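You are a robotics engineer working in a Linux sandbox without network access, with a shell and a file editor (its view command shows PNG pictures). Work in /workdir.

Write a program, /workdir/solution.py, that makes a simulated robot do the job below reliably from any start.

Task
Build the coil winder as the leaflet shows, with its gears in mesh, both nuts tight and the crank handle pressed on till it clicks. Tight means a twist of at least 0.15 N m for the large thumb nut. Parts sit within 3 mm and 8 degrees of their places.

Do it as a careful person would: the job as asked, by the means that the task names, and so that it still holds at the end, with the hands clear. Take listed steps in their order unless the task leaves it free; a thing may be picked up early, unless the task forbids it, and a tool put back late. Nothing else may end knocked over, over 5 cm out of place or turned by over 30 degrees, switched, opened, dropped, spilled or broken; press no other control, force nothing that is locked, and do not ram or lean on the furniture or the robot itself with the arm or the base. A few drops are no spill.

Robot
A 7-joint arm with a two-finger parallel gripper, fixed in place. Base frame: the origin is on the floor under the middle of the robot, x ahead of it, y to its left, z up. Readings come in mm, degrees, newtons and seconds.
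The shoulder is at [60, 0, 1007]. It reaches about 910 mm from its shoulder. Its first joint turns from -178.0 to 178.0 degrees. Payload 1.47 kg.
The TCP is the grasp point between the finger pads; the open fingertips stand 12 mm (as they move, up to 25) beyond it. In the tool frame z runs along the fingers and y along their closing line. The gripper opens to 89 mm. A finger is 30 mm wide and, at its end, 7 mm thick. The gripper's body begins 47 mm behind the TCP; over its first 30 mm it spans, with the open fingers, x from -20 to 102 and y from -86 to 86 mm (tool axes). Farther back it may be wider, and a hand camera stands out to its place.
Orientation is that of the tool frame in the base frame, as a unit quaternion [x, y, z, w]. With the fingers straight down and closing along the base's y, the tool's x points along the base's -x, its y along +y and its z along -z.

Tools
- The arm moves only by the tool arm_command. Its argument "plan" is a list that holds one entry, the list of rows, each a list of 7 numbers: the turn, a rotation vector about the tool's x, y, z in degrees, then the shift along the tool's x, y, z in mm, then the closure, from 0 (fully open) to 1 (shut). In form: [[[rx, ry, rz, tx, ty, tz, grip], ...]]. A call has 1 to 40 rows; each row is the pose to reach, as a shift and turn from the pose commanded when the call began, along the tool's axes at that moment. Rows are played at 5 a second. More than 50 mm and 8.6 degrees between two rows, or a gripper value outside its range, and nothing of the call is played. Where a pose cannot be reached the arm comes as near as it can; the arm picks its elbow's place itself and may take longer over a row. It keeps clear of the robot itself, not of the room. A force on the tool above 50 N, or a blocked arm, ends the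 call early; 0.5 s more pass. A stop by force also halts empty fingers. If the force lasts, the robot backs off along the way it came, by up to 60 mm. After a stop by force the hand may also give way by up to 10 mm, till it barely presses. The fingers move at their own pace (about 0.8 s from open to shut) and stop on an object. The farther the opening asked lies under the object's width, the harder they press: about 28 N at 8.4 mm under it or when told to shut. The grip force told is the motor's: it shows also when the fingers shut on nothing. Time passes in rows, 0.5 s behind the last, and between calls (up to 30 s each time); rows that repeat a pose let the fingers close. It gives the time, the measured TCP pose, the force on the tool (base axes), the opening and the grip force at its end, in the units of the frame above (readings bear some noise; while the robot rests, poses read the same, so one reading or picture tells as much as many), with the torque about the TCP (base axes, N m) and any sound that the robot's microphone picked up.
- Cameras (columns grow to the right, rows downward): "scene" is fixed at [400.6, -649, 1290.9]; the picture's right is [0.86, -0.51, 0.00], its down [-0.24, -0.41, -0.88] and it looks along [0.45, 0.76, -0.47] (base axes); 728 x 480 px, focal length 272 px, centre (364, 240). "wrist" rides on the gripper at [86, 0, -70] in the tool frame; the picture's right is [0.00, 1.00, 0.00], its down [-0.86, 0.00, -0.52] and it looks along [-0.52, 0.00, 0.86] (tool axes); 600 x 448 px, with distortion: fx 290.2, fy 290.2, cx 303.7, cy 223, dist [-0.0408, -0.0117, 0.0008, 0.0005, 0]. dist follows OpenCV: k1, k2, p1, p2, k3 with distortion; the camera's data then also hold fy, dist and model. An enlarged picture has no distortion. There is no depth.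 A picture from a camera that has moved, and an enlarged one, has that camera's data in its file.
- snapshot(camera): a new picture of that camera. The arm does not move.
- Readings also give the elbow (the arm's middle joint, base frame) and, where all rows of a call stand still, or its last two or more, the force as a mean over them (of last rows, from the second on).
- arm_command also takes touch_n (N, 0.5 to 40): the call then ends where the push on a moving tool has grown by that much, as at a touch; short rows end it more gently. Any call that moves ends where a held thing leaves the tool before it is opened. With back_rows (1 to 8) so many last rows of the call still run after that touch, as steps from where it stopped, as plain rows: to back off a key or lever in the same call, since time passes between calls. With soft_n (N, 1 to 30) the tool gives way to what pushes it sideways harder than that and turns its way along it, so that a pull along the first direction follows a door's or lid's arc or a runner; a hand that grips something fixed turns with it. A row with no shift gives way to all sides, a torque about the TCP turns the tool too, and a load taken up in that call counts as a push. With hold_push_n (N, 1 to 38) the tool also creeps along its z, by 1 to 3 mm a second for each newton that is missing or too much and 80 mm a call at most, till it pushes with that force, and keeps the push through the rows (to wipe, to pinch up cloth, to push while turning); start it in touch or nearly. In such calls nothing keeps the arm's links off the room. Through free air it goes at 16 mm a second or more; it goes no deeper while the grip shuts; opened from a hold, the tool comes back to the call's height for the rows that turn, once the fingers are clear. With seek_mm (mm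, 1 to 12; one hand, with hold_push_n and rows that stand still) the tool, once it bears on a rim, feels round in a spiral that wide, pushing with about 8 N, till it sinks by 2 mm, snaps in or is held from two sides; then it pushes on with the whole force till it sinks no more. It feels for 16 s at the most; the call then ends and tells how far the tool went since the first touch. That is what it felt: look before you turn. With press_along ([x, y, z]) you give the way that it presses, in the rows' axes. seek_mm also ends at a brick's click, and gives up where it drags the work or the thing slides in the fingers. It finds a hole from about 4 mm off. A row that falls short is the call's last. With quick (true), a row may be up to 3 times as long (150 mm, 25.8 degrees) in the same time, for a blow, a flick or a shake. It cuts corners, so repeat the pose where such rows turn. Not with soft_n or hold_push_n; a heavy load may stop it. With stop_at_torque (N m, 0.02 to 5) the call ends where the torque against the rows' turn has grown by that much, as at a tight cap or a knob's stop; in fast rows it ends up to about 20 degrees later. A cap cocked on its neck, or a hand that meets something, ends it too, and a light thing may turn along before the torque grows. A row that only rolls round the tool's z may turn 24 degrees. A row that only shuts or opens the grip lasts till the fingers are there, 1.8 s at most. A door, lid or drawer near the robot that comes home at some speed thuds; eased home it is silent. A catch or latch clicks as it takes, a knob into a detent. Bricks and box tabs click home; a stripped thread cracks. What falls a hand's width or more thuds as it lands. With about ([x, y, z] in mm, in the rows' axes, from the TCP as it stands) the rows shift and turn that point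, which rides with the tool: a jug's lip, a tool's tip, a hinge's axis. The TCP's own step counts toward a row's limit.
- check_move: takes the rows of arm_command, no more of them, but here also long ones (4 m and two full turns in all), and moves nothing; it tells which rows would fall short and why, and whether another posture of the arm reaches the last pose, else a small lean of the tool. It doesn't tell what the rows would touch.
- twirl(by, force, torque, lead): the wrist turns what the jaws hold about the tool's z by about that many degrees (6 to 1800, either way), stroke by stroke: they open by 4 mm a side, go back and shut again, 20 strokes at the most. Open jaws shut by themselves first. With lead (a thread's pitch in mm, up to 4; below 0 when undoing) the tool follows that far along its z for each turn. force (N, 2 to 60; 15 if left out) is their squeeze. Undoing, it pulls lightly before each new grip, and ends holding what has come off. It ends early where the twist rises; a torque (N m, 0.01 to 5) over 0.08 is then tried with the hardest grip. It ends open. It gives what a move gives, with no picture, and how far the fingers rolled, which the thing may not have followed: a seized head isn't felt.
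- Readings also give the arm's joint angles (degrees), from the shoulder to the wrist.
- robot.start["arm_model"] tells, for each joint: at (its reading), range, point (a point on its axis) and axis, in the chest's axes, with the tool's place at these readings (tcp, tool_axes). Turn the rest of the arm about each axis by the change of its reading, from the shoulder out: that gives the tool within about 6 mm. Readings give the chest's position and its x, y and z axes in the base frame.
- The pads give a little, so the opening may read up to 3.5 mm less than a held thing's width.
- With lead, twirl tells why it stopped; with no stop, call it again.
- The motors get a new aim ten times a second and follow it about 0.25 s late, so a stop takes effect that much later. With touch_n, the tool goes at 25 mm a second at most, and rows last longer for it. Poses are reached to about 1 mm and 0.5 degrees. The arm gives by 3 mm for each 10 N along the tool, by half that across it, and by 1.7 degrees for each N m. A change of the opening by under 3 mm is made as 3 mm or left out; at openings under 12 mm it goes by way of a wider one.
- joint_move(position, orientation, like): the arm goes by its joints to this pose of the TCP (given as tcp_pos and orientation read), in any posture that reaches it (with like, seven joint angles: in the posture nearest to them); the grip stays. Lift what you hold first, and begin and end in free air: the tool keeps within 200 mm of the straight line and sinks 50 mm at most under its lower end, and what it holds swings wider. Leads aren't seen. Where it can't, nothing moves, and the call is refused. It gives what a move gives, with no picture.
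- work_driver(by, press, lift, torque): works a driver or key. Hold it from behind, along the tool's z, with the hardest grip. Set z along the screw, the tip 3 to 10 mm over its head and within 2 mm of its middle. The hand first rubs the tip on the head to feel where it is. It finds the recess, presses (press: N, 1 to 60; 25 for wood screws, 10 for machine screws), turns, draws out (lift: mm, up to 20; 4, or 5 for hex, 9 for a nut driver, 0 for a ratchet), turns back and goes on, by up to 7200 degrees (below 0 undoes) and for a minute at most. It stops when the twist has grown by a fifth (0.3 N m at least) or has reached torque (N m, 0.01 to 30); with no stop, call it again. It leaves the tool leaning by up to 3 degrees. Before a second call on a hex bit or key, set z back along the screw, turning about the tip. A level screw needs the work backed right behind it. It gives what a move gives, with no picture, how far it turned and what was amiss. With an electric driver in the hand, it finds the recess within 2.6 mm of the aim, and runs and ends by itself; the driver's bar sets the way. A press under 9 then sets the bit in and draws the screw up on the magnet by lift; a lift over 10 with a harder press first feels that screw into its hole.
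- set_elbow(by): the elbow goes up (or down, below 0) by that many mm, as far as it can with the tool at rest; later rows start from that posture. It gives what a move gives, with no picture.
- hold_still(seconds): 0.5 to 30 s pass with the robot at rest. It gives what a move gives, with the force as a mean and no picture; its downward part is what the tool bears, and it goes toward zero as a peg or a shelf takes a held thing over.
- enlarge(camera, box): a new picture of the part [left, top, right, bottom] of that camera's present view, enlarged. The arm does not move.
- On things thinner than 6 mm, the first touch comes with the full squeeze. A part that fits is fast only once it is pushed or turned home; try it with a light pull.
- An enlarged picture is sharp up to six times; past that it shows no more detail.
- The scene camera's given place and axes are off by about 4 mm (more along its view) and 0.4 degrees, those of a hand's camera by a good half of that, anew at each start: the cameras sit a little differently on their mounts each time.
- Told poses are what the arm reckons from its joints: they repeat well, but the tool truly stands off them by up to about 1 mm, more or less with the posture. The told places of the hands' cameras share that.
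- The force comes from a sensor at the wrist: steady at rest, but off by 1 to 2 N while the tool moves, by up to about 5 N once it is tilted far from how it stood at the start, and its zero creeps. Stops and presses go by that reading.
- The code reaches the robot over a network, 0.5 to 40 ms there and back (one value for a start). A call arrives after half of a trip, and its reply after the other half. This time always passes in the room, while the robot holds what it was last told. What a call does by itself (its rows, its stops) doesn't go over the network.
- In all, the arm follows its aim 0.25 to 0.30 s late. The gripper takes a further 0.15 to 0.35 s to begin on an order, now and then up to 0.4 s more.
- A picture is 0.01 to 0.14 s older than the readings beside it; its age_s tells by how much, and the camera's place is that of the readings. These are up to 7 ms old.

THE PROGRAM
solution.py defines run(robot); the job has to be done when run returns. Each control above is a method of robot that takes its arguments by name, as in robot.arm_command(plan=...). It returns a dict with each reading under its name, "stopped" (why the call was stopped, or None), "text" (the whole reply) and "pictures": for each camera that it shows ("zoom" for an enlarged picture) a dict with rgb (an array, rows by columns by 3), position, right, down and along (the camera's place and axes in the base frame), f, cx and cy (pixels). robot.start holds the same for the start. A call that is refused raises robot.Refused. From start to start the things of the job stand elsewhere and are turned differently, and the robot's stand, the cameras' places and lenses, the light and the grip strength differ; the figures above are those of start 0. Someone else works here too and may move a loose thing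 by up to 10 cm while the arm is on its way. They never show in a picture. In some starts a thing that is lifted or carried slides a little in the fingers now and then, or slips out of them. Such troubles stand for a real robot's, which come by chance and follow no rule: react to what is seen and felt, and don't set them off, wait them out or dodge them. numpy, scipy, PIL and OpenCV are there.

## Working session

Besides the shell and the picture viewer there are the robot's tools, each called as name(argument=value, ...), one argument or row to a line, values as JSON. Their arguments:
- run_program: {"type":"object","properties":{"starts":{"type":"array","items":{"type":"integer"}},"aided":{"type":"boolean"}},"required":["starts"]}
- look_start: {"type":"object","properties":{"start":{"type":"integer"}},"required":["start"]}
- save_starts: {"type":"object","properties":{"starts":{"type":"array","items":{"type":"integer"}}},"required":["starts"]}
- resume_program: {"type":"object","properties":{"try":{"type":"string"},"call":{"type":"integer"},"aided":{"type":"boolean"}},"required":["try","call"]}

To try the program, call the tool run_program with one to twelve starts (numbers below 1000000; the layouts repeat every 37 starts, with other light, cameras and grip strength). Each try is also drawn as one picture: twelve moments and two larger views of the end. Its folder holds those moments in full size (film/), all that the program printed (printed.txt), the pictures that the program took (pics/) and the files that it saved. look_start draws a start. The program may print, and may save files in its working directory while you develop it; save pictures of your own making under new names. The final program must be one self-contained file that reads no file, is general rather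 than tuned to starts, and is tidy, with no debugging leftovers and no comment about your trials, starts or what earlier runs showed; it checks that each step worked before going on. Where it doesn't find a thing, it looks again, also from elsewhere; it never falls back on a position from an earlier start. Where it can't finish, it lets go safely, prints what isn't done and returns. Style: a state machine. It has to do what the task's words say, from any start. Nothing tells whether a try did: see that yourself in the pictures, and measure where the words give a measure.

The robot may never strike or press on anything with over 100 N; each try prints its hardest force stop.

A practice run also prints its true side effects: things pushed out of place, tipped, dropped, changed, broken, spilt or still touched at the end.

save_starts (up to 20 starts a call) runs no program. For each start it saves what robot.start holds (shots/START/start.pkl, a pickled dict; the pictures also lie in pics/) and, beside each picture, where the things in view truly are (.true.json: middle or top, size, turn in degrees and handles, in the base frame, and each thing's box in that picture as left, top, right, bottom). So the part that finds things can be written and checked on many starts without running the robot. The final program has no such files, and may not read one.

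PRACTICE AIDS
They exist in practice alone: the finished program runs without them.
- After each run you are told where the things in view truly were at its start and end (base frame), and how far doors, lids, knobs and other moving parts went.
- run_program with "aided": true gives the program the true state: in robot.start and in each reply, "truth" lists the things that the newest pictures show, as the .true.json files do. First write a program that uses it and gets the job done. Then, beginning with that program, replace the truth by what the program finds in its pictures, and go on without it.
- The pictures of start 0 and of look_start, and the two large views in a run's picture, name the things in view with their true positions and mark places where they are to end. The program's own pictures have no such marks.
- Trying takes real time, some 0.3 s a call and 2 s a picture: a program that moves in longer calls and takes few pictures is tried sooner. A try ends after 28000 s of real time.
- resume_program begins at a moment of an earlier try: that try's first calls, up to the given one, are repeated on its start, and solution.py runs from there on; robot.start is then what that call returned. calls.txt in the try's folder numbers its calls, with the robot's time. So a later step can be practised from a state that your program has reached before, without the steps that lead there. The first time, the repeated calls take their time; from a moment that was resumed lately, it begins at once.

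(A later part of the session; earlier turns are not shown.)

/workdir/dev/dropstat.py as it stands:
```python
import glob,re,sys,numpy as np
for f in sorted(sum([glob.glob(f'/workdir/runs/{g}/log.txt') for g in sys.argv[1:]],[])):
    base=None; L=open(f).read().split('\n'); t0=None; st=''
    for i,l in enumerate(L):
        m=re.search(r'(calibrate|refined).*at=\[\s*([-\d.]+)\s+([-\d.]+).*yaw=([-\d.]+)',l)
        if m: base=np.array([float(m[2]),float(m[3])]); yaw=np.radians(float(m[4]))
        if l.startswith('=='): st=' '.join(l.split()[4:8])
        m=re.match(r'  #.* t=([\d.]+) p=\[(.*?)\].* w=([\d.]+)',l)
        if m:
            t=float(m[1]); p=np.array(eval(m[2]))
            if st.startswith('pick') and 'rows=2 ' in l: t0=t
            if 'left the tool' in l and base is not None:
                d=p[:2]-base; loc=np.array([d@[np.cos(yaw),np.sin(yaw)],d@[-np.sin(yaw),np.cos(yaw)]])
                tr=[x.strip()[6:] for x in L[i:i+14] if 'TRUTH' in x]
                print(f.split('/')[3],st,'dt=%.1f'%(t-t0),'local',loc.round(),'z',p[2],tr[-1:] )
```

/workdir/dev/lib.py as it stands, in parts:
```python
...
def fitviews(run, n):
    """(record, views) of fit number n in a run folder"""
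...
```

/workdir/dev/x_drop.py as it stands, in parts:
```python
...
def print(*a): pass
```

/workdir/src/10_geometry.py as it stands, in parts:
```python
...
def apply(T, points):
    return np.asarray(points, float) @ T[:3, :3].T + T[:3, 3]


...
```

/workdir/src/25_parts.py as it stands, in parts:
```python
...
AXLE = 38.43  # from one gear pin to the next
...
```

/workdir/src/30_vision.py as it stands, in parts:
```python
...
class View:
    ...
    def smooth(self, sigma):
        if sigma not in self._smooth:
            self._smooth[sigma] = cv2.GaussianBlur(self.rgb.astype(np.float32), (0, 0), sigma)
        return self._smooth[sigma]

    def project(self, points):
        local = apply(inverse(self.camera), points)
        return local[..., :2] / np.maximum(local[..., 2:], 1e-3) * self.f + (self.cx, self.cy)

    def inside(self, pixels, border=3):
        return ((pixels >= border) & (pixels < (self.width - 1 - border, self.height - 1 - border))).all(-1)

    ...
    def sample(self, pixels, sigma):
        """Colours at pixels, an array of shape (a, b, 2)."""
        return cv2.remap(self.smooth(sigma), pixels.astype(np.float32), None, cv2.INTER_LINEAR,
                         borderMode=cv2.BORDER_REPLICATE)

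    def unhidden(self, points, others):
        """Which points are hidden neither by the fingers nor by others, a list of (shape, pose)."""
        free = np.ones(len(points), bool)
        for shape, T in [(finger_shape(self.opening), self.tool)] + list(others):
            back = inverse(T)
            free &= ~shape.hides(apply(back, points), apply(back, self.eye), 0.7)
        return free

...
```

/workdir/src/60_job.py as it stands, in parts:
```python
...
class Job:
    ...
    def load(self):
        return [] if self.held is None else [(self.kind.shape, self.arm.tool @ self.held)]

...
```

run_program(
  starts=[112,113,114,115,116,117,118,119,120,121,122,123],
  aided=true,
)

```text
start 112: the program ran to its end; ended at 933 s after 587 calls; force stops 0; side effects: none; picture: runs/032_start112/film.png
truly, at the start (base frame, mm): winder base middle [510.0, 204.0, 755.0], turned -123.0 degrees; orange crank gear middle [187.0, 451.0, 752.0], turned 42.0 degrees; teal double gear middle [444.0, 320.0, 741.0], turned 26.0 degrees; purple riser middle [329.0, 507.0, 736.0], turned -166.0 degrees; yellow spindle gear middle [315.0, 455.0, 746.0], turned -113.0 degrees; walnut top plate middle [729.0, 125.0, 745.0], turned -41.0 degrees; white pillar middle [333.0, 343.0, 743.0], turned 89.0 degrees; white pillar middle [516.0, 378.0, 743.0], turned -94.0 degrees; red hand wheel middle [642.0, 94.0, 743.0], turned 139.0 degrees; blue bobbin middle [570.0, 39.0, 746.0], turned -63.0 degrees; large thumb nut middle [422.0, 406.0, 737.0], turned -16.0 degrees; large thumb nut middle [600.0, -47.0, 737.0], turned 169.0 degrees; black crank handle middle [702.0, 49.0, 739.0], turned 118.0 degrees; winder leaflet middle [512.0, 572.0, 863.0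], turned -46.0 degrees
truly, at the end (base frame, mm): winder base middle [508.0, 205.0, 755.0], turned -124.0 degrees; orange crank gear middle [529.0, 237.0, 766.0], turned -4.0 degrees; teal double gear middle [508.0, 205.0, 754.0], turned 36.0 degrees; yellow spindle gear middle [487.0, 173.0, 772.0], turned -111.0 degrees; walnut top plate middle [508.0, 205.0, 771.0], turned 56.0 degrees; white pillar middle [460.0, 132.0, 755.0], turned 65.0 degrees; red hand wheel middle [529.0, 237.0, 789.0], turned 55.0 degrees; blue bobbin middle [487.0, 173.0, 792.0], turned 9.0 degrees; large thumb nut middle [557.0, 278.0, 780.0], turned -156.0 degrees; large thumb nut middle [459.0, 132.0, 780.0], turned -128.0 degrees; black crank handle middle [541.0, 253.0, 802.0], turned -135.0 degrees; plate rest middle [729.0, 125.0, 736.0], turned -41.0 degrees; winder leaflet middle [512.0, 572.0, 863.0], turned -46.0 degrees; turntable leaflet middle [818.0, 273.0, 863.0], turned 135.0 degrees
the coil winder is built

start 113: the program ran to its end; ended at 941 s after 576 calls; force stops 0; side effects: none; picture: runs/032_start113/film.png
truly, at the start (base frame, mm): winder base middle [568.0, 217.0, 755.0], turned -96.0 degrees; orange crank gear middle [490.0, 407.0, 752.0], turned -112.0 degrees; teal double gear middle [601.0, 541.0, 741.0], turned -33.0 degrees; purple riser middle [365.0, 396.0, 736.0], turned 142.0 degrees; yellow spindle gear middle [407.0, 272.0, 746.0], turned 169.0 degrees; walnut top plate middle [597.0, -22.0, 745.0], turned -81.0 degrees; white pillar middle [450.0, 99.0, 743.0], turned -8.0 degrees; white pillar middle [411.0, 533.0, 743.0], turned 82.0 degrees; red hand wheel middle [498.0, -87.0, 743.0], turned 30.0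 degrees; blue bobbin middle [390.0, -179.0, 746.0], turned -79.0 degrees; large thumb nut middle [452.0, 192.0, 737.0], turned 28.0 degrees; large thumb nut middle [414.0, -72.0, 737.0], turned 174.0 degrees; black crank handle middle [500.0, -3.0, 739.0], turned -127.0 degrees; plate rest middle [597.0, -22.0, 736.0], turned -81.0 degrees; turntable leaflet middle [771.0, -35.0, 863.0], turned 90.0 degrees
truly, at the end (base frame, mm): winder base middle [567.0, 217.0, 755.0], turned -96.0 degrees; orange crank gear middle [571.0, 255.0, 766.0], turned -93.0 degrees; teal double gear middle [567.0, 217.0, 754.0], turned -38.0 degrees; yellow spindle gear middle [563.0, 178.0, 772.0], turned -135.0 degrees; walnut top plate middle [567.0, 216.0, 771.0], turned 84.0 degrees; red hand wheel middle [571.0, 254.0, 789.0], turned 87.0 degrees; blue bobbin middle [563.0, 178.0, 792.0], turned 44.0 degrees; large thumb nut middle [576.0, 304.0, 780.0], turned 140.0 degrees; large thumb nut middle [558.0, 129.0, 780.0], turned -34.0 degrees; black crank handle middle [572.0, 274.0, 802.0], turned -41.0 degrees; winder leaflet middle [769.0, 390.0, 863.0], turned -90.0 degrees; plate rest middle [597.0, -22.0, 736.0], turned -81.0 degrees
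the coil winder is built

start 114: the program ran to its end; ended at 1056 s after 717 calls; force stops 0; side effects: none; picture: runs/032_start114/film.png
truly, at the start (base frame, mm): winder base middle [689.0, 324.0, 755.0], turned -79.0 degrees; orange crank gear middle [562.0, 124.0, 752.0], turned -146.0 degrees; teal double gear middle [676.0, 527.0, 741.0], turned -73.0 degrees; purple riser middle [543.0, 461.0, 736.0], turned 35.0 degrees; yellow spindle gear middle [569.0, 307.0, 746.0], turned 150.0 degrees; walnut top plate middle [710.0, 89.0, 745.0], turned -85.0 degrees; white pillar middle [482.0, 301.0, 743.0], turned 54.0 degrees; white pillar middle [596.0, 377.0, 743.0], turned 85.0 degrees; red hand wheel middle [476.0, 375.0, 743.0], turned 0.0 degrees; blue bobbin middle [493.0, 217.0, 746.0], turned -9.0 degrees; large thumb nut middle [544.0, -44.0, 737.0], turned -127.0 degrees; large thumb nut middle [677.0, -69.0, 737.0], turned 32.0 degrees; black crank handle middle [590.0, 200.0, 739.0], turned -145.0 degrees; nylon standoff middle [520.0, -255.0, 736.0], turned -90.0 degrees; red fuse middle [639.0, -220.0, 747.0], turned -90.0 degrees; nylon standoff middle [520.0, -300.0, 736.0], turned -90.0 degrees
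truly, at the end (base frame, mm): winder base middle [689.0, 324.0, 755.0], turned -79.0 degrees; orange crank gear middle [681.0, 362.0, 766.0], turned -80.0 degrees; teal double gear middle [689.0, 324.0, 754.0], turned -49.0 degrees; walnut top plate middle [689.0, 325.0, 771.0], turned 101.0 degrees; red hand wheel middle [681.0, 362.0, 789.0], turned 99.0 degrees; blue bobbin middle [697.0, 287.0, 792.0], turned 67.0 degrees; large thumb nut middle [706.0, 238.0, 780.0], turned 24.0 degrees; large thumb nut middle [671.0, 411.0, 780.0], turned 109.0 degrees; black crank handle middle [678.0, 381.0, 802.0], turned -154.0 degrees; plate rest middle [710.0, 89.0, 736.0], turned -85.0 degrees
the coil winder is built

start 115: the program ran to its end; ended at 1025 s after 621 calls; force stops 0; side effects: none; picture: runs/032_start115/film.png
truly, at the start (base frame, mm): winder base middle [471.0, 269.0, 755.0], turned 141.0 degrees; orange crank gear middle [359.0, 578.0, 752.0], turned -33.0 degrees; teal double gear middle [448.0, 440.0, 741.0], turned -159.0 degrees; purple riser middle [551.0, 459.0, 736.0], turned 40.0 degrees; yellow spindle gear middle [488.0, 565.0, 746.0], turned 47.0 degrees; walnut top plate middle [569.0, -50.0, 745.0], turned -81.0 degrees; white pillar middle [570.0, 538.0, 743.0], turned -88.0 degrees; white pillar middle [591.0, 460.0, 743.0], turned 68.0 degrees; red hand wheel middle [480.0, -56.0, 743.0], turned 86.0 degrees; blue bobbin middle [354.0, -38.0, 746.0], turned 87.0 degrees; large thumb nut middle [321.0, 134.0, 737.0], turned 94.0 degrees; large thumb nut middle [298.0, 236.0, 737.0], turned -25.0 degrees; black crank handle middle [330.0, 78.0, 739.0], turned 102.0 degrees
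truly, at the end (base frame, mm): winder base middle [471.0, 268.0, 755.0], turned 141.0 degrees; orange crank gear middle [501.0, 244.0, 766.0], turned -39.0 degrees; teal double gear middle [471.0, 269.0, 754.0], turned 111.0 degrees; yellow spindle gear middle [441.0, 293.0, 772.0], turned -6.0 degrees; walnut top plate middle [472.0, 268.0, 771.0], turned 141.0 degrees; white pillar middle [403.0, 325.0, 755.0], turned 138.0 degrees; white pillar middle [539.0, 213.0, 755.0], turned 19.0 degrees; red hand wheel middle [500.0, 244.0, 789.0], turned 21.0 degrees; blue bobbin middle [441.0, 293.0, 792.0], turned 54.0 degrees; large thumb nut middle [539.0, 213.0, 780.0], turned -135.0 degrees; large thumb nut middle [403.0, 324.0, 780.0], turned 106.0 degrees; black crank handle middle [519.0, 251.0, 802.0], turned 85.0 degrees; winder leaflet middle [719.0, 440.0, 863.0], turned -90.0 degrees; turntable leaflet middle [721.0, 15.0, 863.0], turned 90.0 degrees; plate rest middle [569.0, -50.0, 736.0], turned -81.0 degrees
setback: the arm stopped on its way: stopped in row 23: the held thing left the tool; the 
setback: the pillar is not seen at its place
the coil winder is built

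start 116: the program ran to its end; ended at 945 s after 598 calls; force stops 0; side effects: none; picture: runs/032_start116/film.png
truly, at the start (base frame, mm): winder base middle [580.0, 352.0, 755.0], turned 153.0 degrees; orange crank gear middle [385.0, 549.0, 752.0], turned 37.0 degrees; teal double gear middle [298.0, 595.0, 741.0], turned -47.0 degrees; purple riser middle [334.0, 421.0, 736.0], turned 171.0 degrees; yellow spindle gear middle [408.0, 262.0, 746.0], turned -20.0 degrees; walnut top plate middle [782.0, 209.0, 745.0], turned -42.0 degrees; white pillar middle [521.0, 266.0, 743.0], turned -65.0 degrees; white pillar middle [431.0, 355.0, 743.0], turned -110.0 degrees; red hand wheel middle [748.0, -24.0, 743.0], turned -29.0 degrees; blue bobbin middle [531.0, 117.0, 746.0], turned 135.0 degrees; large thumb nut middle [629.0, 86.0, 737.0], turned 55.0 degrees; large thumb nut middle [694.0, 149.0, 737.0], turned 33.0 degrees; black crank handle middle [661.0, 11.0, 739.0], turned 14.0 degrees
truly, at the end (base frame, mm): winder base middle [580.0, 352.0, 755.0], turned 153.0 degrees; orange crank gear middle [614.0, 334.0, 766.0], turned -25.0 degrees; teal double gear middle [580.0, 352.0, 754.0], turned -178.0 degrees; yellow spindle gear middle [546.0, 370.0, 772.0], turned -92.0 degrees; walnut top plate middle [580.0, 352.0, 771.0], turned -27.0 degrees; white pillar middle [659.0, 312.0, 755.0], turned -112.0 degrees; white pillar middle [503.0, 392.0, 755.0], turned -38.0 degrees; red hand wheel middle [614.0, 335.0, 789.0], turned -25.0 degrees; blue bobbin middle [546.0, 370.0, 792.0], turned 148.0 degrees; large thumb nut middle [502.0, 392.0, 780.0], turned -143.0 degrees; large thumb nut middle [659.0, 312.0,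 780.0], turned -62.0 degrees; black crank handle middle [632.0, 326.0, 802.0], turned 110.0 degrees; plate rest middle [782.0, 209.0, 736.0], turned -42.0 degrees
setback: the nut is no longer there
the coil winder is built

start 117: the program ran to its end; ended at 804 s after 468 calls; force stops 0; side effects: none; picture: runs/032_start117/film.png
truly, at the start (base frame, mm): winder base middle [275.0, 387.0, 755.0], turned -48.0 degrees; orange crank gear middle [358.0, 451.0, 752.0], turned -91.0 degrees; teal double gear middle [64.0, 538.0, 741.0], turned -126.0 degrees; yellow spindle gear middle [114.0, 677.0, 746.0], turned 103.0 degrees; walnut top plate middle [558.0, 312.0, 745.0], turned -47.0 degrees; white pillar middle [266.0, 550.0, 743.0], turned 18.0 degrees; white pillar middle [174.0, 652.0, 743.0], turned 93.0 degrees; red hand wheel middle [547.0, 38.0, 743.0], turned -54.0 degrees; blue bobbin middle [437.0, 421.0, 746.0], turned 46.0 degrees; large thumb nut middle [451.0, 260.0, 737.0], turned 95.0 degrees; large thumb nut middle [456.0, 67.0, 737.0], turned 85.0 degrees; black crank handle middle [560.0, 207.0, 739.0], turned -106.0 degrees; plate rest middle [558.0, 312.0, 736.0], turned -47.0 degrees; red fuse middle [713.0, 49.0, 747.0], turned -45.0 degrees; turntable leaflet middle [676.0, 415.0, 863.0], turned 135.0 degrees; nylon standoff middle [654.0, -60.0, 736.0], turned -45.0 degrees
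truly, at the end (base frame, mm): winder base middle [274.0, 386.0, 755.0], turned -48.0 degrees; orange crank gear middle [248.0, 414.0, 766.0], turned -86.0 degrees; teal double gear middle [274.0, 386.0, 754.0], turned -83.0 degrees; walnut top plate middle [274.0, 387.0, 771.0], turned 132.0 degrees; white pillar middle [334.0, 321.0, 755.0], turned 15.0 degrees; red hand wheel middle [248.0, 414.0, 789.0], turned 94.0 degrees; blue bobbin middle [300.0, 358.0, 792.0], turned -93.0 degrees; large thumb nut middle [215.0, 451.0, 780.0], turned -91.0 degrees; large thumb nut middle [334.0, 321.0, 780.0], turned -102.0 degrees; black crank handle middle [247.0, 434.0, 802.0], turned -166.0 degrees; winder leaflet middle [374.0, 713.0, 863.0], turned -45.0 degrees
setback: the orange gear is not seen between the fingers
the coil winder is built

start 118: the program ran to its end; ended at 842 s after 491 calls; force stops 0; side effects: none; picture: runs/032_start118/film.png
truly, at the start (base frame, mm): winder base middle [507.0, 275.0, 755.0], turned -97.0 degrees; orange crank gear middle [371.0, 387.0, 752.0], turned -103.0 degrees; teal double gear middle [462.0, 560.0, 741.0], turned -106.0 degrees; purple riser middle [520.0, 655.0, 736.0], turned 76.0 degrees; yellow spindle gear middle [474.0, 481.0, 746.0], turned 160.0 degrees; walnut top plate middle [526.0, 31.0, 745.0], turned -85.0 degrees; white pillar middle [537.0, 538.0, 743.0], turned 44.0 degrees; white pillar middle [565.0, 468.0, 743.0], turned -37.0 degrees; red hand wheel middle [343.0, 273.0, 743.0], turned 12.0 degrees; blue bobbin middle [482.0, -116.0, 746.0], turned 20.0 degrees; large thumb nut middle [455.0, 73.0, 737.0], turned 142.0 degrees; large thumb nut middle [367.0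, 165.0, 737.0], turned -63.0 degrees; black crank handle middle [408.0, 269.0, 739.0], turned 71.0 degrees; plate rest middle [526.0, 31.0, 736.0], turned -85.0 degrees; turntable leaflet middle [721.0, 65.0, 863.0], turned 90.0 degrees; red fuse middle [489.0, -220.0, 747.0], turned -90.0 degrees
truly, at the end (base frame, mm): winder base middle [507.0, 275.0, 755.0], turned -97.0 degrees; orange crank gear middle [512.0, 313.0, 766.0], turned -97.0 degrees; teal double gear middle [507.0, 275.0, 754.0], turned -95.0 degrees; yellow spindle gear middle [503.0, 237.0, 772.0], turned 170.0 degrees; walnut top plate middle [508.0, 275.0, 771.0], turned 83.0 degrees; white pillar middle [518.0, 362.0, 755.0], turned -84.0 degrees; red hand wheel middle [512.0, 313.0, 789.0], turned 82.0 degrees; blue bobbin middle [503.0, 237.0, 792.0], turned 110.0 degrees; large thumb nut middle [497.0, 187.0, 780.0], turned -64.0 degrees; large thumb nut middle [517.0, 362.0, 780.0], turned 72.0 degrees; black crank handle middle [514.0, 333.0, 802.0], turned -170.0 degrees; plate rest middle [526.0, 31.0, 736.0], turned -85.0 degrees; winder leaflet middle [719.0, 490.0, 863.0], turned -90.0 degrees; turntable leaflet middle [721.0, 65.0, 863.0], turned 90.0 degrees
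the coil winder is built

start 119: the program ran to its end; ended at 881 s after 541 calls; force stops 0; side effects: none; picture: runs/032_start119/film.png
truly, at the start (base frame, mm): winder base middle [564.0, 415.0, 755.0], turned 81.0 degrees; orange crank gear middle [508.0, 668.0, 752.0], turned -97.0 degrees; teal double gear middle [603.0, 605.0, 741.0], turned -173.0 degrees; purple riser middle [374.0, 353.0, 736.0], turned -51.0 degrees; yellow spindle gear middle [388.0, 549.0, 746.0], turned 126.0 degrees; walnut top plate middle [617.0, 45.0, 745.0], turned -85.0 degrees; white pillar middle [535.0, 224.0, 743.0], turned -174.0 degrees; white pillar middle [423.0, 341.0, 743.0], turned -128.0 degrees; red hand wheel middle [407.0, 250.0, 743.0], turned 15.0 degrees; blue bobbin middle [449.0, 71.0, 746.0], turned -30.0 degrees; large thumb nut middle [513.0, 14.0, 737.0], turned -145.0 degrees; large thumb nut middle [470.0, 302.0, 737.0], turned -89.0 degrees; black crank handle middle [492.0, 213.0, 739.0], turned -128.0 degrees
truly, at the end (base frame, mm): winder base middle [564.0, 415.0, 755.0], turned 81.0 degrees; orange crank gear middle [558.0, 378.0, 766.0], turned -157.0 degrees; teal double gear middle [564.0, 416.0, 754.0], turned -150.0 degrees; walnut top plate middle [565.0, 416.0, 771.0], turned 81.0 degrees; red hand wheel middle [558.0, 378.0, 789.0], turned -97.0 degrees; blue bobbin middle [570.0, 453.0, 792.0], turned 39.0 degrees; large thumb nut middle [550.0, 328.0, 780.0], turned 47.0 degrees; black crank handle middle [555.0, 358.0, 802.0], turned 179.0 degrees; plate rest middle [617.0, 45.0, 736.0], turned -85.0 degrees; turntable leaflet middle [771.0, 115.0, 863.0], turned 90.0 degrees
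the coil winder is built

start 120: the program ran to its end; ended at 1185 s after 775 calls; force stops 0; side effects: none; picture: runs/032_start120/film.png
truly, at the start (base frame, mm): winder base middle [506.0, 324.0, 755.0], turned -49.0 degrees; orange crank gear middle [306.0, 233.0, 752.0], turned -76.0 degrees; teal double gear middle [300.0, 424.0, 741.0], turned 134.0 degrees; purple riser middle [379.0, 281.0, 736.0], turned -36.0 degrees; yellow spindle gear middle [218.0, 464.0, 746.0], turned -176.0 degrees; walnut top plate middle [724.0, 161.0, 745.0], turned -52.0 degrees; white pillar middle [270.0, 506.0, 743.0], turned -113.0 degrees; white pillar middle [172.0, 368.0, 743.0], turned -37.0 degrees; red hand wheel middle [572.0, 133.0, 743.0], turned -85.0 degrees; blue bobbin middle [649.0, 70.0, 746.0], turned -102.0 degrees; large thumb nut middle [455.0, 44.0, 737.0], turned 22.0 degrees; large thumb nut middle [384.0, 201.0, 737.0], turned 102.0 degrees; black crank handle middle [745.0, -2.0, 739.0], turned 22.0 degrees; winder leaflet middle [515.0, 572.0, 863.0], turned -45.0 degrees; plate rest middle [724.0, 161.0, 736.0], turned -52.0 degrees; turntable leaflet middle [818.0, 273.0, 863.0], turned 135.0 degrees
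truly, at the end (base frame, mm): winder base middle [505.0, 324.0, 755.0], turned -49.0 degrees; orange crank gear middle [480.0, 353.0, 766.0], turned -172.0 degrees; teal double gear middle [505.0, 324.0, 754.0], turned 35.0 degrees; yellow spindle gear middle [531.0, 295.0, 772.0], turned 75.0 degrees; walnut top plate middle [505.0, 325.0, 771.0], turned -49.0 degrees; white pillar middle [447.0, 390.0, 755.0], turned -136.0 degrees; red hand wheel middle [480.0, 352.0, 789.0], turned 128.0 degrees; blue bobbin middle [531.0, 296.0, 792.0], turned -164.0 degrees; large thumb nut middle [564.0, 258.0, 780.0], turned -1.0 degrees; large thumb nut middle [447.0, 390.0, 780.0], turned -108.0 degrees; black crank handle middle [468.0, 368.0, 802.0], turned -133.0 degrees; winder leaflet middle [515.0, 572.0, 863.0], turned -45.0 degrees
setback: the pillar is no longer there
the coil winder is built

start 121: the program ran to its end; ended at 852 s after 492 calls; force stops 0; side effects: none; picture: runs/032_start121/film.png
truly, at the start (base frame, mm): winder base middle [431.0, 348.0, 755.0], turned -36.0 degrees; orange crank gear middle [208.0, 394.0, 752.0], turned 29.0 degrees; teal double gear middle [235.0, 589.0, 741.0], turned 120.0 degrees; purple riser middle [471.0, 433.0, 736.0], turned 95.0 degrees; yellow spindle gear middle [92.0, 526.0, 746.0], turned -98.0 degrees; walnut top plate middle [670.0, 201.0, 745.0], turned -40.0 degrees; white pillar middle [167.0, 477.0, 743.0], turned 80.0 degrees; white pillar middle [257.0, 470.0, 743.0], turned -134.0 degrees; red hand wheel middle [455.0, 150.0, 743.0], turned 109.0 degrees; blue bobbin middle [623.0, 119.0, 746.0], turned -44.0 degrees; large thumb nut middle [329.0, 292.0,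 737.0], turned 171.0 degrees; large thumb nut middle [528.0, 72.0, 737.0], turned -6.0 degrees; black crank handle middle [571.0, 211.0, 739.0], turned -86.0 degrees; winder leaflet middle [448.0, 661.0, 863.0], turned -46.0 degrees
truly, at the end (base frame, mm): winder base middle [431.0, 348.0, 755.0], turned -37.0 degrees; orange crank gear middle [400.0, 371.0, 766.0], turned 22.0 degrees; teal double gear middle [431.0, 348.0, 754.0], turned -18.0 degrees; yellow spindle gear middle [462.0, 325.0, 772.0], turned -169.0 degrees; walnut top plate middle [431.0, 348.0, 771.0], turned -36.0 degrees; red hand wheel middle [400.0, 370.0, 789.0], turned 141.0 degrees; blue bobbin middle [462.0, 325.0, 792.0], turned -49.0 degrees; large thumb nut middle [360.0, 400.0, 780.0], turned 12.0 degrees; large thumb nut middle [501.0, 295.0, 780.0], turned 157.0 degrees; black crank handle middle [384.0, 383.0, 802.0], turned -170.0 degrees; winder leaflet middle [448.0, 661.0, 863.0], turned -46.0 degrees
the coil winder is built

start 122: the program ran to its end; ended at 855 s after 487 calls; force stops 0; side effects: none; picture: runs/032_start122/film.png
truly, at the start (base frame, mm): winder base middle [415.0, 447.0, 755.0], turned -55.0 degrees; orange crank gear middle [177.0, 493.0, 752.0], turned 169.0 degrees; teal double gear middle [283.0, 387.0, 741.0], turned 14.0 degrees; purple riser middle [258.0, 583.0, 736.0], turned 115.0 degrees; yellow spindle gear middle [545.0, 343.0, 746.0], turned 138.0 degrees; walnut top plate middle [734.0, 195.0, 745.0], turned -56.0 degrees; white pillar middle [519.0, 300.0, 743.0], turned 72.0 degrees; white pillar middle [287.0, 650.0, 743.0], turned -91.0 degrees; red hand wheel middle [546.0, 152.0, 743.0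], turned 111.0 degrees; blue bobbin middle [668.0, 27.0, 746.0], turned -171.0 degrees; large thumb nut middle [576.0, 250.0, 737.0], turned 70.0 degrees; large thumb nut middle [734.0, 84.0, 737.0], turned 68.0 degrees; black crank handle middle [448.0, 230.0, 739.0], turned 42.0 degrees
truly, at the end (base frame, mm): winder base middle [415.0, 447.0, 755.0], turned -55.0 degrees; orange crank gear middle [393.0, 478.0, 766.0], turned 123.0 degrees; teal double gear middle [415.0, 447.0, 754.0], turned 67.0 degrees; yellow spindle gear middle [438.0, 416.0, 772.0], turned -105.0 degrees; walnut top plate middle [415.0, 447.0, 771.0], turned 126.0 degrees; white pillar middle [364.0, 519.0, 755.0], turned 167.0 degrees; red hand wheel middle [393.0, 478.0, 789.0], turned 123.0 degrees; blue bobbin middle [438.0, 416.0, 792.0], turned -105.0 degrees; large thumb nut middle [364.0, 519.0, 780.0], turned -133.0 degrees; large thumb nut middle [466.0, 375.0, 780.0], turned -123.0 degrees; black crank handle middle [382.0, 495.0, 802.0], turned 132.0 degrees; winder leaflet middle [515.0, 643.0, 863.0], turned -45.0 degrees
the coil winder is built

start 123: the program ran to its end; ended at 965 s after 600 calls; force stops 0; side effects: none; picture: runs/032_start123/film.png
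truly, at the start (base frame, mm): winder base middle [535.0, 256.0, 755.0], turned 47.0 degrees; orange crank gear middle [587.0, 518.0, 752.0], turned -165.0 degrees; teal double gear middle [483.0, 471.0, 741.0], turned 175.0 degrees; purple riser middle [586.0, 441.0, 736.0], turned 30.0 degrees; yellow spindle gear middle [558.0, 647.0, 746.0], turned 23.0 degrees; walnut top plate middle [620.0, 1.0, 745.0], turned -85.0 degrees; white pillar middle [373.0, 137.0, 743.0], turned -11.0 degrees; white pillar middle [501.0, 531.0, 743.0], turned -9.0 degrees; red hand wheel middle [407.0, -37.0, 743.0], turned 179.0 degrees; blue bobbin middle [389.0, 54.0, 746.0], turned 135.0 degrees; large thumb nut middle [551.0, 32.0, 737.0], turned -28.0 degrees; large thumb nut middle [489.0, 78.0, 737.0], turned -147.0 degrees; black crank handle middle [508.0, -56.0, 739.0], turned -135.0 degrees
truly, at the end (base frame, mm): winder base middle [535.0, 256.0, 755.0], turned 47.0 degrees; orange crank gear middle [509.0, 228.0, 766.0], turned 167.0 degrees; teal double gear middle [535.0, 256.0, 754.0], turned 178.0 degrees; yellow spindle gear middle [561.0, 284.0, 772.0], turned -57.0 degrees; walnut top plate middle [535.0, 256.0, 771.0], turned 46.0 degrees; red hand wheel middle [509.0, 228.0, 789.0], turned -133.0 degrees; blue bobbin middle [561.0, 284.0, 792.0], turned -177.0 degrees; large thumb nut middle [595.0, 320.0, 780.0], turned 132.0 degrees; large thumb nut middle [474.0, 192.0, 780.0], turned 3.0 degrees; black crank handle middle [495.0, 213.0, 802.0], turned 164.0 degrees; plate rest middle [621.0, 1.0, 736.0], turned -85.0 degrees; turntable leaflet middle [771.0, 65.0, 863.0], turned 90.0 degrees
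the coil winder is built
```

View /workdir/runs/032_start119/film.png

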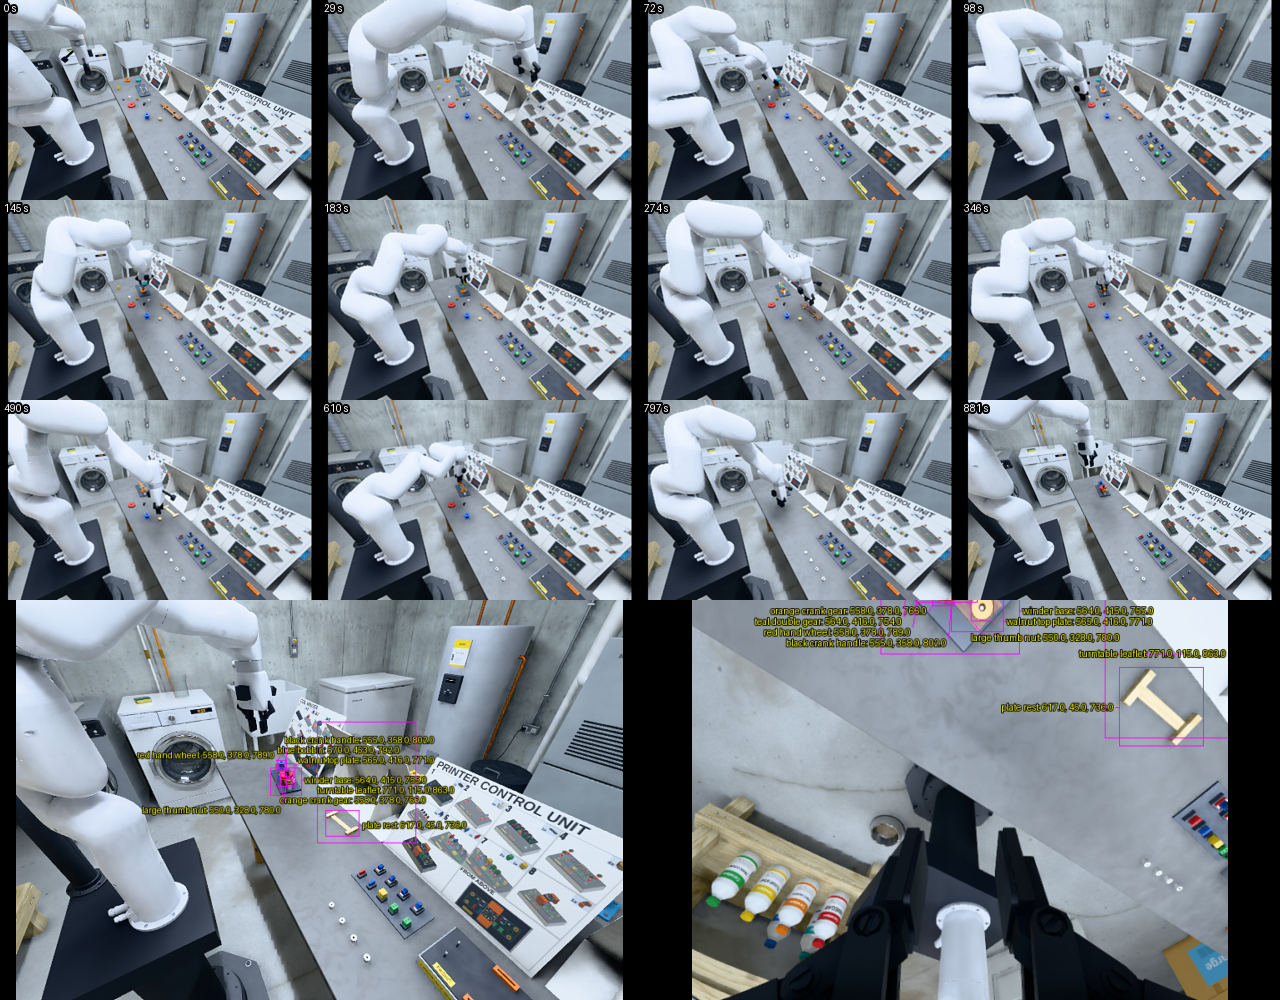

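```bash
cd /workdir; grep -n -B13 -A14 'not seen between' runs/032_start117/log.txt | sed 's/ M=\[[^]]*\]//' | cut -c1-150; grep '^over\|^twists.*0\.2' runs/032_start119/log.txt | cut -c1-100 | tail -9
```

```text
46-  #42  {} rows=2 t=74.4 p=[248.9, 415.4, 817.7] F=[-0.1, -0.1, -0.3] w=16.0 q=[28, 14, 38, 130, -14, 39, -18] 
47-== call 42 t=74.4 insert the orange gear on its pin
48-  TRUTH orange crank gear [249.0, 415.0, 766.0] yaw -87.0 tilt 1
49-  #43  {'touch_n': 4.5} rows=25 t=76.5 p=[249.0, 416.0, 812.5] F=[-0.1, 0.1, 2.0] w=0.0 q=[28, 15, 38, 131, -15, 38, -17] stopped in row 8: the for
50-    TEXT [None] gripper_force: 21.9
51-left 29.332493816413375
52- fit013 fit_held q=0.15 n=162 d=[-0.24 -0.05 -0.09  0.34 -1.1  -0.42] at=[248.64 415.64 772.43] yaw=72.4 tilt=1.3
53- fit014 fit_held q=0.19 n=157 d=[ 0.44  0.36  0.42  2.02 -1.17  1.13] at=[249.8  407.67 761.04] yaw=74.0 tilt=2.4
54- fit015 fit_held q=0.18 n=158 d=[ 0.6   0.1  -0.16  0.5  -1.79  1.01] at=[250.03 406.1  760.62] yaw=73.5 tilt=6.8
55- fit016 fit_held q=0.15 n=168 d=[ 0.42  0.15  0.49 -0.45 -1.44  0.58] at=[249.07 419.95 773.18] yaw=73.5 tilt=6.7
56- fit017 fit_held q=0.17 n=162 d=[-0.71  0.16  0.95 -0.35  1.69 -1.71] at=[248.64 407.68 762.92] yaw=70.9 tilt=14.3
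57- fit018 fit_held q=0.15 n=159 d=[-0.02 -0.93 -0.4  -1.89 -1.22  0.51] at=[248.8  415.95 769.28] yaw=73.2 tilt=12.2
58- fit019 fit_turned q=0.16 n=171 d=[ 0.24 -0.21  0.31 -0.92  0.03 -0.47] at=[250.48 412.69 765.13] yaw=-151.1 tilt=0.9
59:SETBACK the orange gear is not seen between the fingers
60-== call 44 t=76.5 recover the orange gear on its pin
61-  #45  {} rows=2 t=78.8 p=[248.8, 415.8, 812.3] F=[0.0, -0.2, 0.0] w=22.8 q=[28, 15, 38, 130, -15, 39, -17] 
62-  #46  {} rows=2 t=79.7 p=[248.6, 414.8, 818.5] F=[0.1, 0.1, 0.0] w=22.8 q=[28, 14, 38, 130, -14, 39, -18] 
63-  #47 hold_still {'seconds': 2} rows= t=82.2 p=[248.7, 414.7, 818.5] F=[0.2, 0.1, 0.0] w=22.8 q=[28, 14, 38, 130, -14, 39, -18] 
64-    TEXT [None] mean force: [0.07, 0.13, -0.01] | gripper_force: 0.0
65-== call 48 t=82.2 inspect the orange gear on its pin
66-  #49  {} rows=13 t=85.5 p=[249.0, 415.1, 827.6] F=[0.0, 0.0, 0.0] w=22.8 q=[33, 12, 33, 130, -10, 41, 23] 
67-== call 49 t=85.5 check the orange gear on its pin
68- fit020 refined q=0.86 n=666 d=[ 0.23 -0.12 -0.    0.   -0.   -0.05] at=[274.82 386.5  730.  ] yaw=-47.4 tilt=0.0
69- fit021 refined q=0.86 n=666 d=[ 0.23 -0.12 -0.    0.   -0.   -0.07] at=[274.82 386.5  730.  ] yaw=-47.4 tilt=0.0
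70- fit022 fit_turned q=0.92 n=382 d=[-0.01 -0.19  0.38  0.    0.   -0.1 ] at=[248.79 414.59 743.38] yaw=93.5 tilt=0.0
71- fit023 fit_turned q=0.92 n=382 d=[-0.01 -0.19 -0.01  0.    0.   -0.1 ] at=[248.79 414.59 743.39] yaw=93.5 tilt=0.0
72- fit024 fit_turned q=0.92 n=382 d=[-0.01 -0.19 -0.01  0.    0.   -0.1 ] at=[248.79 414.59 743.39] yaw=93.5 tilt=0.0
73-over 0.3787740069094525
over -0.5416066968427913
twists [0.08 0.12 0.14 0.17 0.19 0.25]
over -1.0809343014137767
twists [0.15 0.23 0.3 ]
over -1.0994443538160112
over 0.0649906366270443
over 0.14166066799225518
over 1.4003131659495693
over 0.18650861157289
```

```bash
cd /workdir; cat dev/x_drop.py; cat dev/build.sh; python3 dev/dropstat.py '02[89]_*' | cut -c1-150 | awk '{print}' | head -40
```

```text
import random
_seats = Room.seats
def seats(self, step):
    fake = step.mate is not None and step.mate not in self.fitted
    if fake: self.fitted[step.mate] = np.eye(4)
    r = _seats(self, step)
    if fake: del self.fitted[step.mate]
    return r
Room.seats = seats
NAMES = {ORANGE: 'crank gear', TEAL: 'double gear', YELLOW: 'spindle gear', RISER: 'riser', PILLAR: 'pillar', PLATE: 'top plate', NUT: 'thumb nut', WHEEL: 'hand wheel', BOBBIN: 'bobbin', HANDLE: 'crank handle'}
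def true_part(job, near):
    c = [x for x in job.robot.last.get('truth') or [] if NAMES[job.kind] in x['name']]
    x = min(c, key=lambda x: apart(x['centre'], near), default=None)
    return x and (x['centre'], x['yaw'], x['tilt'])
ORDER = [0, 2, 3, 9, 7, 10, 1, 4, 11, 6]; ROUNDS = 2; OVER_BASE = 0.0
class Tester(Job):
    def next_step(self):
        if not hasattr(self, 'todo'):
            self.rng = random.Random(int(self.room.base[0, 3] * 1000)); self.todo = ORDER * ROUNDS
        if not self.todo: return self.retire
        self.begin(STEPS[self.todo.pop(0)]); self.dropped = 0; self.first = None
        return self.locate
    def pick(self):
        if self.dropped:
            t = true_part(self, self.kind.middle(self.part))
            say('PART', self.kind.name, self.kind.middle(self.part), round(heading(self.part[:3, 2])), round(tilt_of(self.part)), 'true', t)
            self.first = self.first or []; self.first.append(round(tilt_of(self.part)))
        return Job.pick(self)
    def aim(self):
        arm, room, rng = self.arm, self.room, self.rng
        if self.dropped:
            say('RESULT ok', self.kind.name, self.first, 'setbacks', self.setbacks, 'secs', round(self.robot.t - self.dropped))
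            self.put_down(self.any_rests()); self.glance()
            return self.next_step
        spots = free_spots(room, self.kind, arm.tool[:3, 3])
        spot = rng.choice(spots)[0]
        if rng.random() < OVER_BASE: spot = apply(room.base, (rng.uniform(-90, 90), rng.uniform(-45, 45), 0))
        lean = 0 if self.kind is PLATE else rng.choice((0, 20, 40, 55, -25))
        tool = room.cleared(hand_at(spot + 60 * UP, rng.uniform(-60, 60), lean), self.outline(), room.ceiling() - 10)
        if wrist_bend(tool) < 10: tool = room.cleared(hand_at(spot + 60 * UP, 0, -25), self.outline(), room.ceiling() - 10)
        self.go(tool)
        arm.grip = 1 - (self.grasp.opening) / FULL_OPENING
        d = direction(heading(room.wall.normal) + rng.choice((-90, 90)))
        arm.play([shifted(tool, d * k) for k in (0, 0, 8, 20, 32, 40, 40)])
        self.held = None; self.dropped = self.robot.t; self.picks = 0; self.drop_at = spot
        say('DROPPED', self.kind.name, spot)
        raise Setback('.')
    def give_up(self):
        say('RESULT FAILED', self.kind.name, self.first, 'setbacks', self.setbacks, 'dropped', self.dropped, true_part(self, getattr(self, 'drop_at', (0, 0))))
        self.todo = [k for k in self.todo if STEPS[k].kind is not self.kind]
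        if self.held is not None: self.put_down(self.any_rests())
        return self.next_step
Job_ = Job
def begin(robot):
    global LOG, JOB
    LOG = open('log.txt', 'w'); r = Counted(robot); job = JOB = Tester(r)
    return r, job, job.survey
def mark(r, job, state): 
    say(f'== call {r.n} t={r.t} {state.__name__} {job.step.name}')
    STATES[r.n] = dict(job=pack({k: v for k, v in job.__dict__.items() if k not in ('arm', 'robot', 'rng')}), correction=pack(job.arm.correction), grip=job.arm.grip, n=r.n, state=state.__name__)
def print(*a): pass
#!/bin/bash
# build.sh [extra.py ...]: concatenates src into solution.py (extras are appended and may override run)
cd /workdir
python3 - "$@" <<'P'
import sys,glob
fs=sorted(glob.glob('src/*.py'))+sys.argv[1:]
parts=[open(f).read().strip('\n') for f in fs]
open('solution.py','w').write('\n\n\n'.join(parts)+'\n')
P
python3 -m py_compile solution.py && wc -l solution.py
028_start13 aim the riser on dt=4.6 local [109. -40.] z 832.0 []
028_start3 aim the wheel on dt=5.3 local [ -31. -109.] z 827.5 []
028_start47 aim the yellow gear dt=3.6 local [-315.  -52.] z 841.1 []
028_start52 aim the yellow gear dt=3.3 local [ -35. -218.] z 841.5 []
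028_start6 set_down the handle on dt=4.0 local [325.  76.] z 856.9 ['black crank handle [568.0, 175.0, 739.0] yaw 42.0 tilt 87']
029_start37 pick the nut at dt=1.4 local [314. -31.] z 816.0 []
029_start41 aim the teal gear dt=4.4 local [105. -73.] z 835.6 []
029_start41 aim the teal gear dt=4.9 local [106.   1.] z 835.9 []
029_start41 aim the yellow gear dt=4.2 local [ 136. -107.] z 839.6 []
029_start41 set_down the yellow gear dt=3.7 local [ 206. -118.] z 835.0 ['yellow spindle gear [-391.0, 612.0, 16.0] yaw 7.0 tilt 0']
029_start43 pick the riser on dt=1.6 local [-186.   82.] z 821.2 []
029_start48 aim the riser on dt=3.7 local [-107.  -49.] z 829.2 []
029_start48 pick the yellow gear dt=1.6 local [159.  45.] z 832.7 []
029_start51 aim the handle on dt=4.1 local [ 107. -125.] z 856.4 []
029_start51 pick the handle on dt=1.7 local [112. -92.] z 821.3 ['black crank handle [532.0, 150.0, 739.0] yaw 105.0 tilt 87']
```

```bash
cd /workdir; cat src/10_geometry.py | sed -n '30,99p' | grep -v '^$'; sed -n '1,115p' src/20_shapes.py | grep -v '^$'
```

```text
def apply(T, points):
    return np.asarray(points, float) @ T[:3, :3].T + T[:3, 3]
def shifted(T, offset):
    """T moved by an offset in the base frame."""
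    return pose(T[:3, :3], T[:3, 3] + offset)
def rotation_of(vector):
    return cv2.Rodrigues(np.asarray(vector, float))[0]
def swung(T, axis, degrees, centre):
    """T turned about the axis through centre."""
    R = rotation_of(math.radians(degrees) * axis)
    return pose(R @ T[:3, :3], centre + R @ (T[:3, 3] - centre))
def spun(T, degrees, centre):
    return swung(T, UP, degrees, centre)
def vector_of(rotation):
    return Rotation.from_matrix(rotation).as_rotvec()
def nudged(T, step):
    """T shifted by step[:3] and turned about its origin by step[3:] (radians, base axes)."""
    return pose(rotation_of(step[3:]) @ T[:3, :3], T[:3, 3] + step[:3])
def difference(A, B):
    """The step that nudges B onto A."""
    return np.r_[A[:3, 3] - B[:3, 3], vector_of(A[:3, :3] @ B[:3, :3].T)]
def heading(vector):
    return math.degrees(math.atan2(vector[1], vector[0]))
def direction(degrees):
    return turn('z', degrees)[:, 0]
def yaw_of(T):
    return heading(T[:3, 0])
def tilt_of(T):
    return math.degrees(math.acos(np.clip(T[2, 2], -1.0, 1.0)))
def wrap(degrees, period=360.0):
    return (degrees + period / 2) % period - period / 2
def apart(a, b):
    """Horizontal distance between two points."""
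    return math.hypot(a[0] - b[0], a[1] - b[1])
def toppled(yaw, tilt):
    """The rotation of a thing whose top has fallen by tilt towards yaw."""
    return turn('z', yaw) @ turn('y', tilt)
def hand_rotation(yaw, lean=0.0):
    """Fingers down with the camera towards `yaw`; `lean` swings the fingertips to the camera's side."""
    return turn('z', yaw) @ turn('x', 180) @ turn('y', lean)
# ---------------------------------------------------------------- shapes
class Shape:
    """A rigid thing as the camera sees it: sharp edges, round walls and the solids that hide them."""
    def __init__(self):
        self.points = np.zeros((0, 3))
        self.tangents = np.zeros((0, 3))
        self.walls = []
        self.cylinders = []
        self.boxes = []
    def _add(self, points, tangents):
        self.points = np.r_[self.points, points]
        self.tangents = np.r_[self.tangents, tangents]
        return self
    def ring(self, radius, z, count=40, x=0.0, y=0.0):
        a = np.arange(count) * 2 * np.pi / count
        return self._add(np.c_[x + radius * np.cos(a), y + radius * np.sin(a), np.full(count, z)],
                         np.c_[-np.sin(a), np.cos(a), np.zeros(count)])
    def line(self, start, end, count, margin=0.15):
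        start, end = np.array(start, float), np.array(end, float)
        along = np.linspace(margin, 1 - margin, count)[:, None] if count > 1 else np.array([[0.5]])
        tangent = (end - start) / np.linalg.norm(end - start)
        return self._add(start + along * (end - start), np.tile(tangent, (count, 1)))
    def hexagon(self, across_flats, z, down_to=None):
        """A hexagon with a corner on the x axis, and its upright edges as far as down_to."""
        corners = [direction(60 * k) * across_flats / math.sqrt(3) for k in range(7)]
        for a, b in zip(corners, corners[1:]):
            self.line(a + z * UP, b + z * UP, 8)
            if down_to is not None:
                self.line(a + z * UP, a + down_to * UP, 5)
        return self
    def rectangle(self, half_x, half_y, z, count=50):
        for side in (-1, 1):
            self.line((-half_x, side * half_y, z), (half_x, side * half_y, z), count, 0.03)
            self.line((side * half_x, -half_y, z), (side * half_x, half_y, z), count * 2 // 5, 0.08)
        return self
    def teeth(self, count, first, z, flank):
        """The flanks of a gear with a tooth at the angle `first`; flank lists (radius, half thickness)."""
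        for k, side in itertools.product(range(count), (-1, 1)):
            corners = [turn('z', first + 360 * k / count) @ (r, side * half, z) for r, half in flank]
            for a, b in zip(corners, corners[1:]):
                self.line(a, b, 1)
        return self
    def cylinder(self, radius, z0, z1, x=0.0, y=0.0, outline=True):
        self.cylinders.append((x, y, radius, z0, z1))
        if outline:
            self.walls.append((x, y, radius, z0, z1))
        return self
    def box(self, low, high):
        self.boxes.append((np.array(low, float), np.array(high, float)))
        return self
    def include(self, other, offset):
        """Adds another shape, shifted by offset."""
        def moved(x, y, radius, z0, z1):
            return x + offset[0], y + offset[1], radius, z0 + offset[2], z1 + offset[2]
        self.walls += [moved(*wall) for wall in other.walls]
        self.cylinders += [moved(*cylinder) for cylinder in other.cylinders]
        self.boxes += [(low + offset, high + offset) for low, high in other.boxes]
        return self._add(other.points + offset, other.tangents)
    def edges(self, eye):
        """Edge points and their tangents, with the outlines of the round walls as seen from eye."""
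        points, tangents = [self.points], [self.tangents]
        for x, y, radius, z0, z1 in self.walls:
            distance = math.hypot(eye[0] - x, eye[1] - y)
            if distance < 1.5 * radius:
                continue
            z = np.linspace(z0 + 0.5, z1 - 0.5, 14 if z1 - z0 > 5.5 else 3)
            for side in (-1, 1):
                a = math.atan2(eye[1] - y, eye[0] - x) + side * math.acos(radius / distance)
                rim = [x + radius * math.cos(a), y + radius * math.sin(a)]
                points.append(np.c_[np.tile(rim, (len(z), 1)), z])
                tangents.append(np.tile(UP, (len(z), 1)))
        return np.concatenate(points), np.concatenate(tangents)
    def hides(self, points, eye, grow):
        """Which points the solids, grown by `grow`, hide from eye (all in the shape's frame)."""
        ray = eye - points
        ray[np.abs(ray) < 1e-9] = 1e-9
        hidden = np.zeros(len(points), bool)
        for x, y, radius, z0, z1 in self.cylinders:
            a, b = (z0 - grow - points[:, 2]) / ray[:, 2], (z1 + grow - points[:, 2]) / ray[:, 2]
            near, far = np.maximum(np.minimum(a, b), 0), np.minimum(np.maximum(a, b), 1)
            offset, flat = points[:, :2] - (x, y), ray[:, :2]
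            closest = np.clip(-(offset * flat).sum(1) / (flat * flat).sum(1), near, far)
            miss = np.linalg.norm(offset + closest[:, None] * flat, axis=1)
            hidden |= (near < far) & (miss < radius + grow)
        for low, high in self.boxes:
            a, b = (low - grow - points) / ray, (high + grow - points) / ray
            hidden |= np.maximum(np.minimum(a, b).max(1), 0) < np.minimum(np.maximum(a, b).min(1), 1)
        return hidden
    def clearances(self, points):
        """For each solid, carried down to the ground, how far the points are outside it."""
        def outside(beside, above):
            return np.hypot(np.maximum(beside, 0), np.maximum(above, 0)) + np.minimum(np.maximum(beside, above), 0)
        x, y, z = np.moveaxis(points, -1, 0)
        for centre_x, centre_y, radius, _, top in self.cylinders:
            yield outside(np.hypot(x - centre_x, y - centre_y) - radius, z - top)
        for low, high in self.boxes:
            yield outside(np.maximum(np.maximum(low[0] - x, x - high[0]), np.maximum(low[1] - y, y - high[1])),
                          z - high[2])
```

```bash
cd /workdir; cp -r src /tmp/src_032; mkdir -p keep; cp -r src keep/src_032; cat > /tmp/a.py <<'E'
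exec(open('/workdir/dev/lib.py').read())
# saturation of deck and bobbin in wide views
for run in ['031_start8%d'%k for k in range(3,10)]+['032_start11%d'%k for k in range(2,9)]:
    S=pickle.load(open(f'/workdir/runs/{run}/fits.pkl','rb'))
    n=max(k for k,v in S.items() if v['who']=='refined' and v['step']==10)
    rec,views=fitviews(run,n); v=views[0]; B=rec['T']
    im=v.smooth(0.7); grey=np.median(im.reshape(-1,3),axis=0)
    def hsv(pts):
        px=v.project(apply(B,pts)); ok=v.inside(px)&v.unhidden(apply(B,pts),[])
        c=v.sample(px[ok][None],0.7)/grey; return cv2.cvtColor(c.astype(np.float32),cv2.COLOR_RGB2HSV)[0]
    d=hsv([(x,y,12) for x in range(-100,101,5) for y in(-40,-36,36,40)]); d=d[(d[:,0]>195)&(d[:,0]<250)]
    b=hsv([(AXLE+r*math.cos(a),r*math.sin(a),77.5) for r in(10,14,17) for a in np.arange(0,6.28,.3)])
    print(run,'deck sat',np.percentile(d[:,1],[50,90,99]),'val',np.percentile(d[:,2],[10,50,90]),'bobbin sat',np.percentile(b[:,1],[1,10,50]),'hue',np.median(b[:,0]).round())
E
python3 /tmp/a.py
```

```text
031_start83 deck sat [0.24 0.33 0.76] val [0.58 0.74 1.22] bobbin sat [0.66 0.68 0.72] hue 218.0
031_start84 deck sat [0.22 0.3  0.81] val [0.72 0.88 1.09] bobbin sat [0.78 0.79 0.82] hue 216.0
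031_start85 deck sat [0.2  0.71 0.99] val [0.69 0.94 1.4 ] bobbin sat [0.64 0.65 0.71] hue 218.0
031_start86 deck sat [0.17 0.49 0.56] val [0.89 1.02 1.41] bobbin sat [0.46 0.5  0.57] hue 221.0
031_start87 deck sat [0.2  0.36 0.55] val [0.79 0.93 1.22] bobbin sat [0.54 0.55 0.61] hue 219.0
031_start88 deck sat [0.23 0.3  0.39] val [0.61 0.78 0.97] bobbin sat [0.53 0.54 0.63] hue 219.0
031_start89 deck sat [0.19 0.22 0.23] val [0.8  0.9  1.16] bobbin sat [0.55 0.58 0.67] hue 219.0
032_start112 deck sat [0.18 0.26 0.27] val [0.75 0.87 1.1 ] bobbin sat [0.74 0.76 0.89] hue 215.0
032_start113 deck sat [0.19 0.35 0.63] val [0.4  0.83 1.15] bobbin sat [0.41 0.43 0.51] hue 220.0
032_start114 deck sat [0.22 0.52 0.57] val [0.8  0.92 1.33] bobbin sat [0.47 0.49 0.56] hue 219.0
032_start115 deck sat [0.26 0.92 0.93] val [0.6  0.78 0.96] bobbin sat [0.81 0.84 0.9 ] hue 215.0
032_start116 deck sat [0.22 0.89 1.  ] val [0.58 0.8  1.21] bobbin sat [0.79 0.83 0.89] hue 215.0
032_start117 deck sat [0.23 0.9  0.92] val [0.8  0.9  1.06] bobbin sat [0.76 0.82 0.9 ] hue 215.0
032_start118 deck sat [0.22 0.4  0.52] val [0.52 0.8  1.11] bobbin sat [0.51 0.53 0.63] hue 219.0
```

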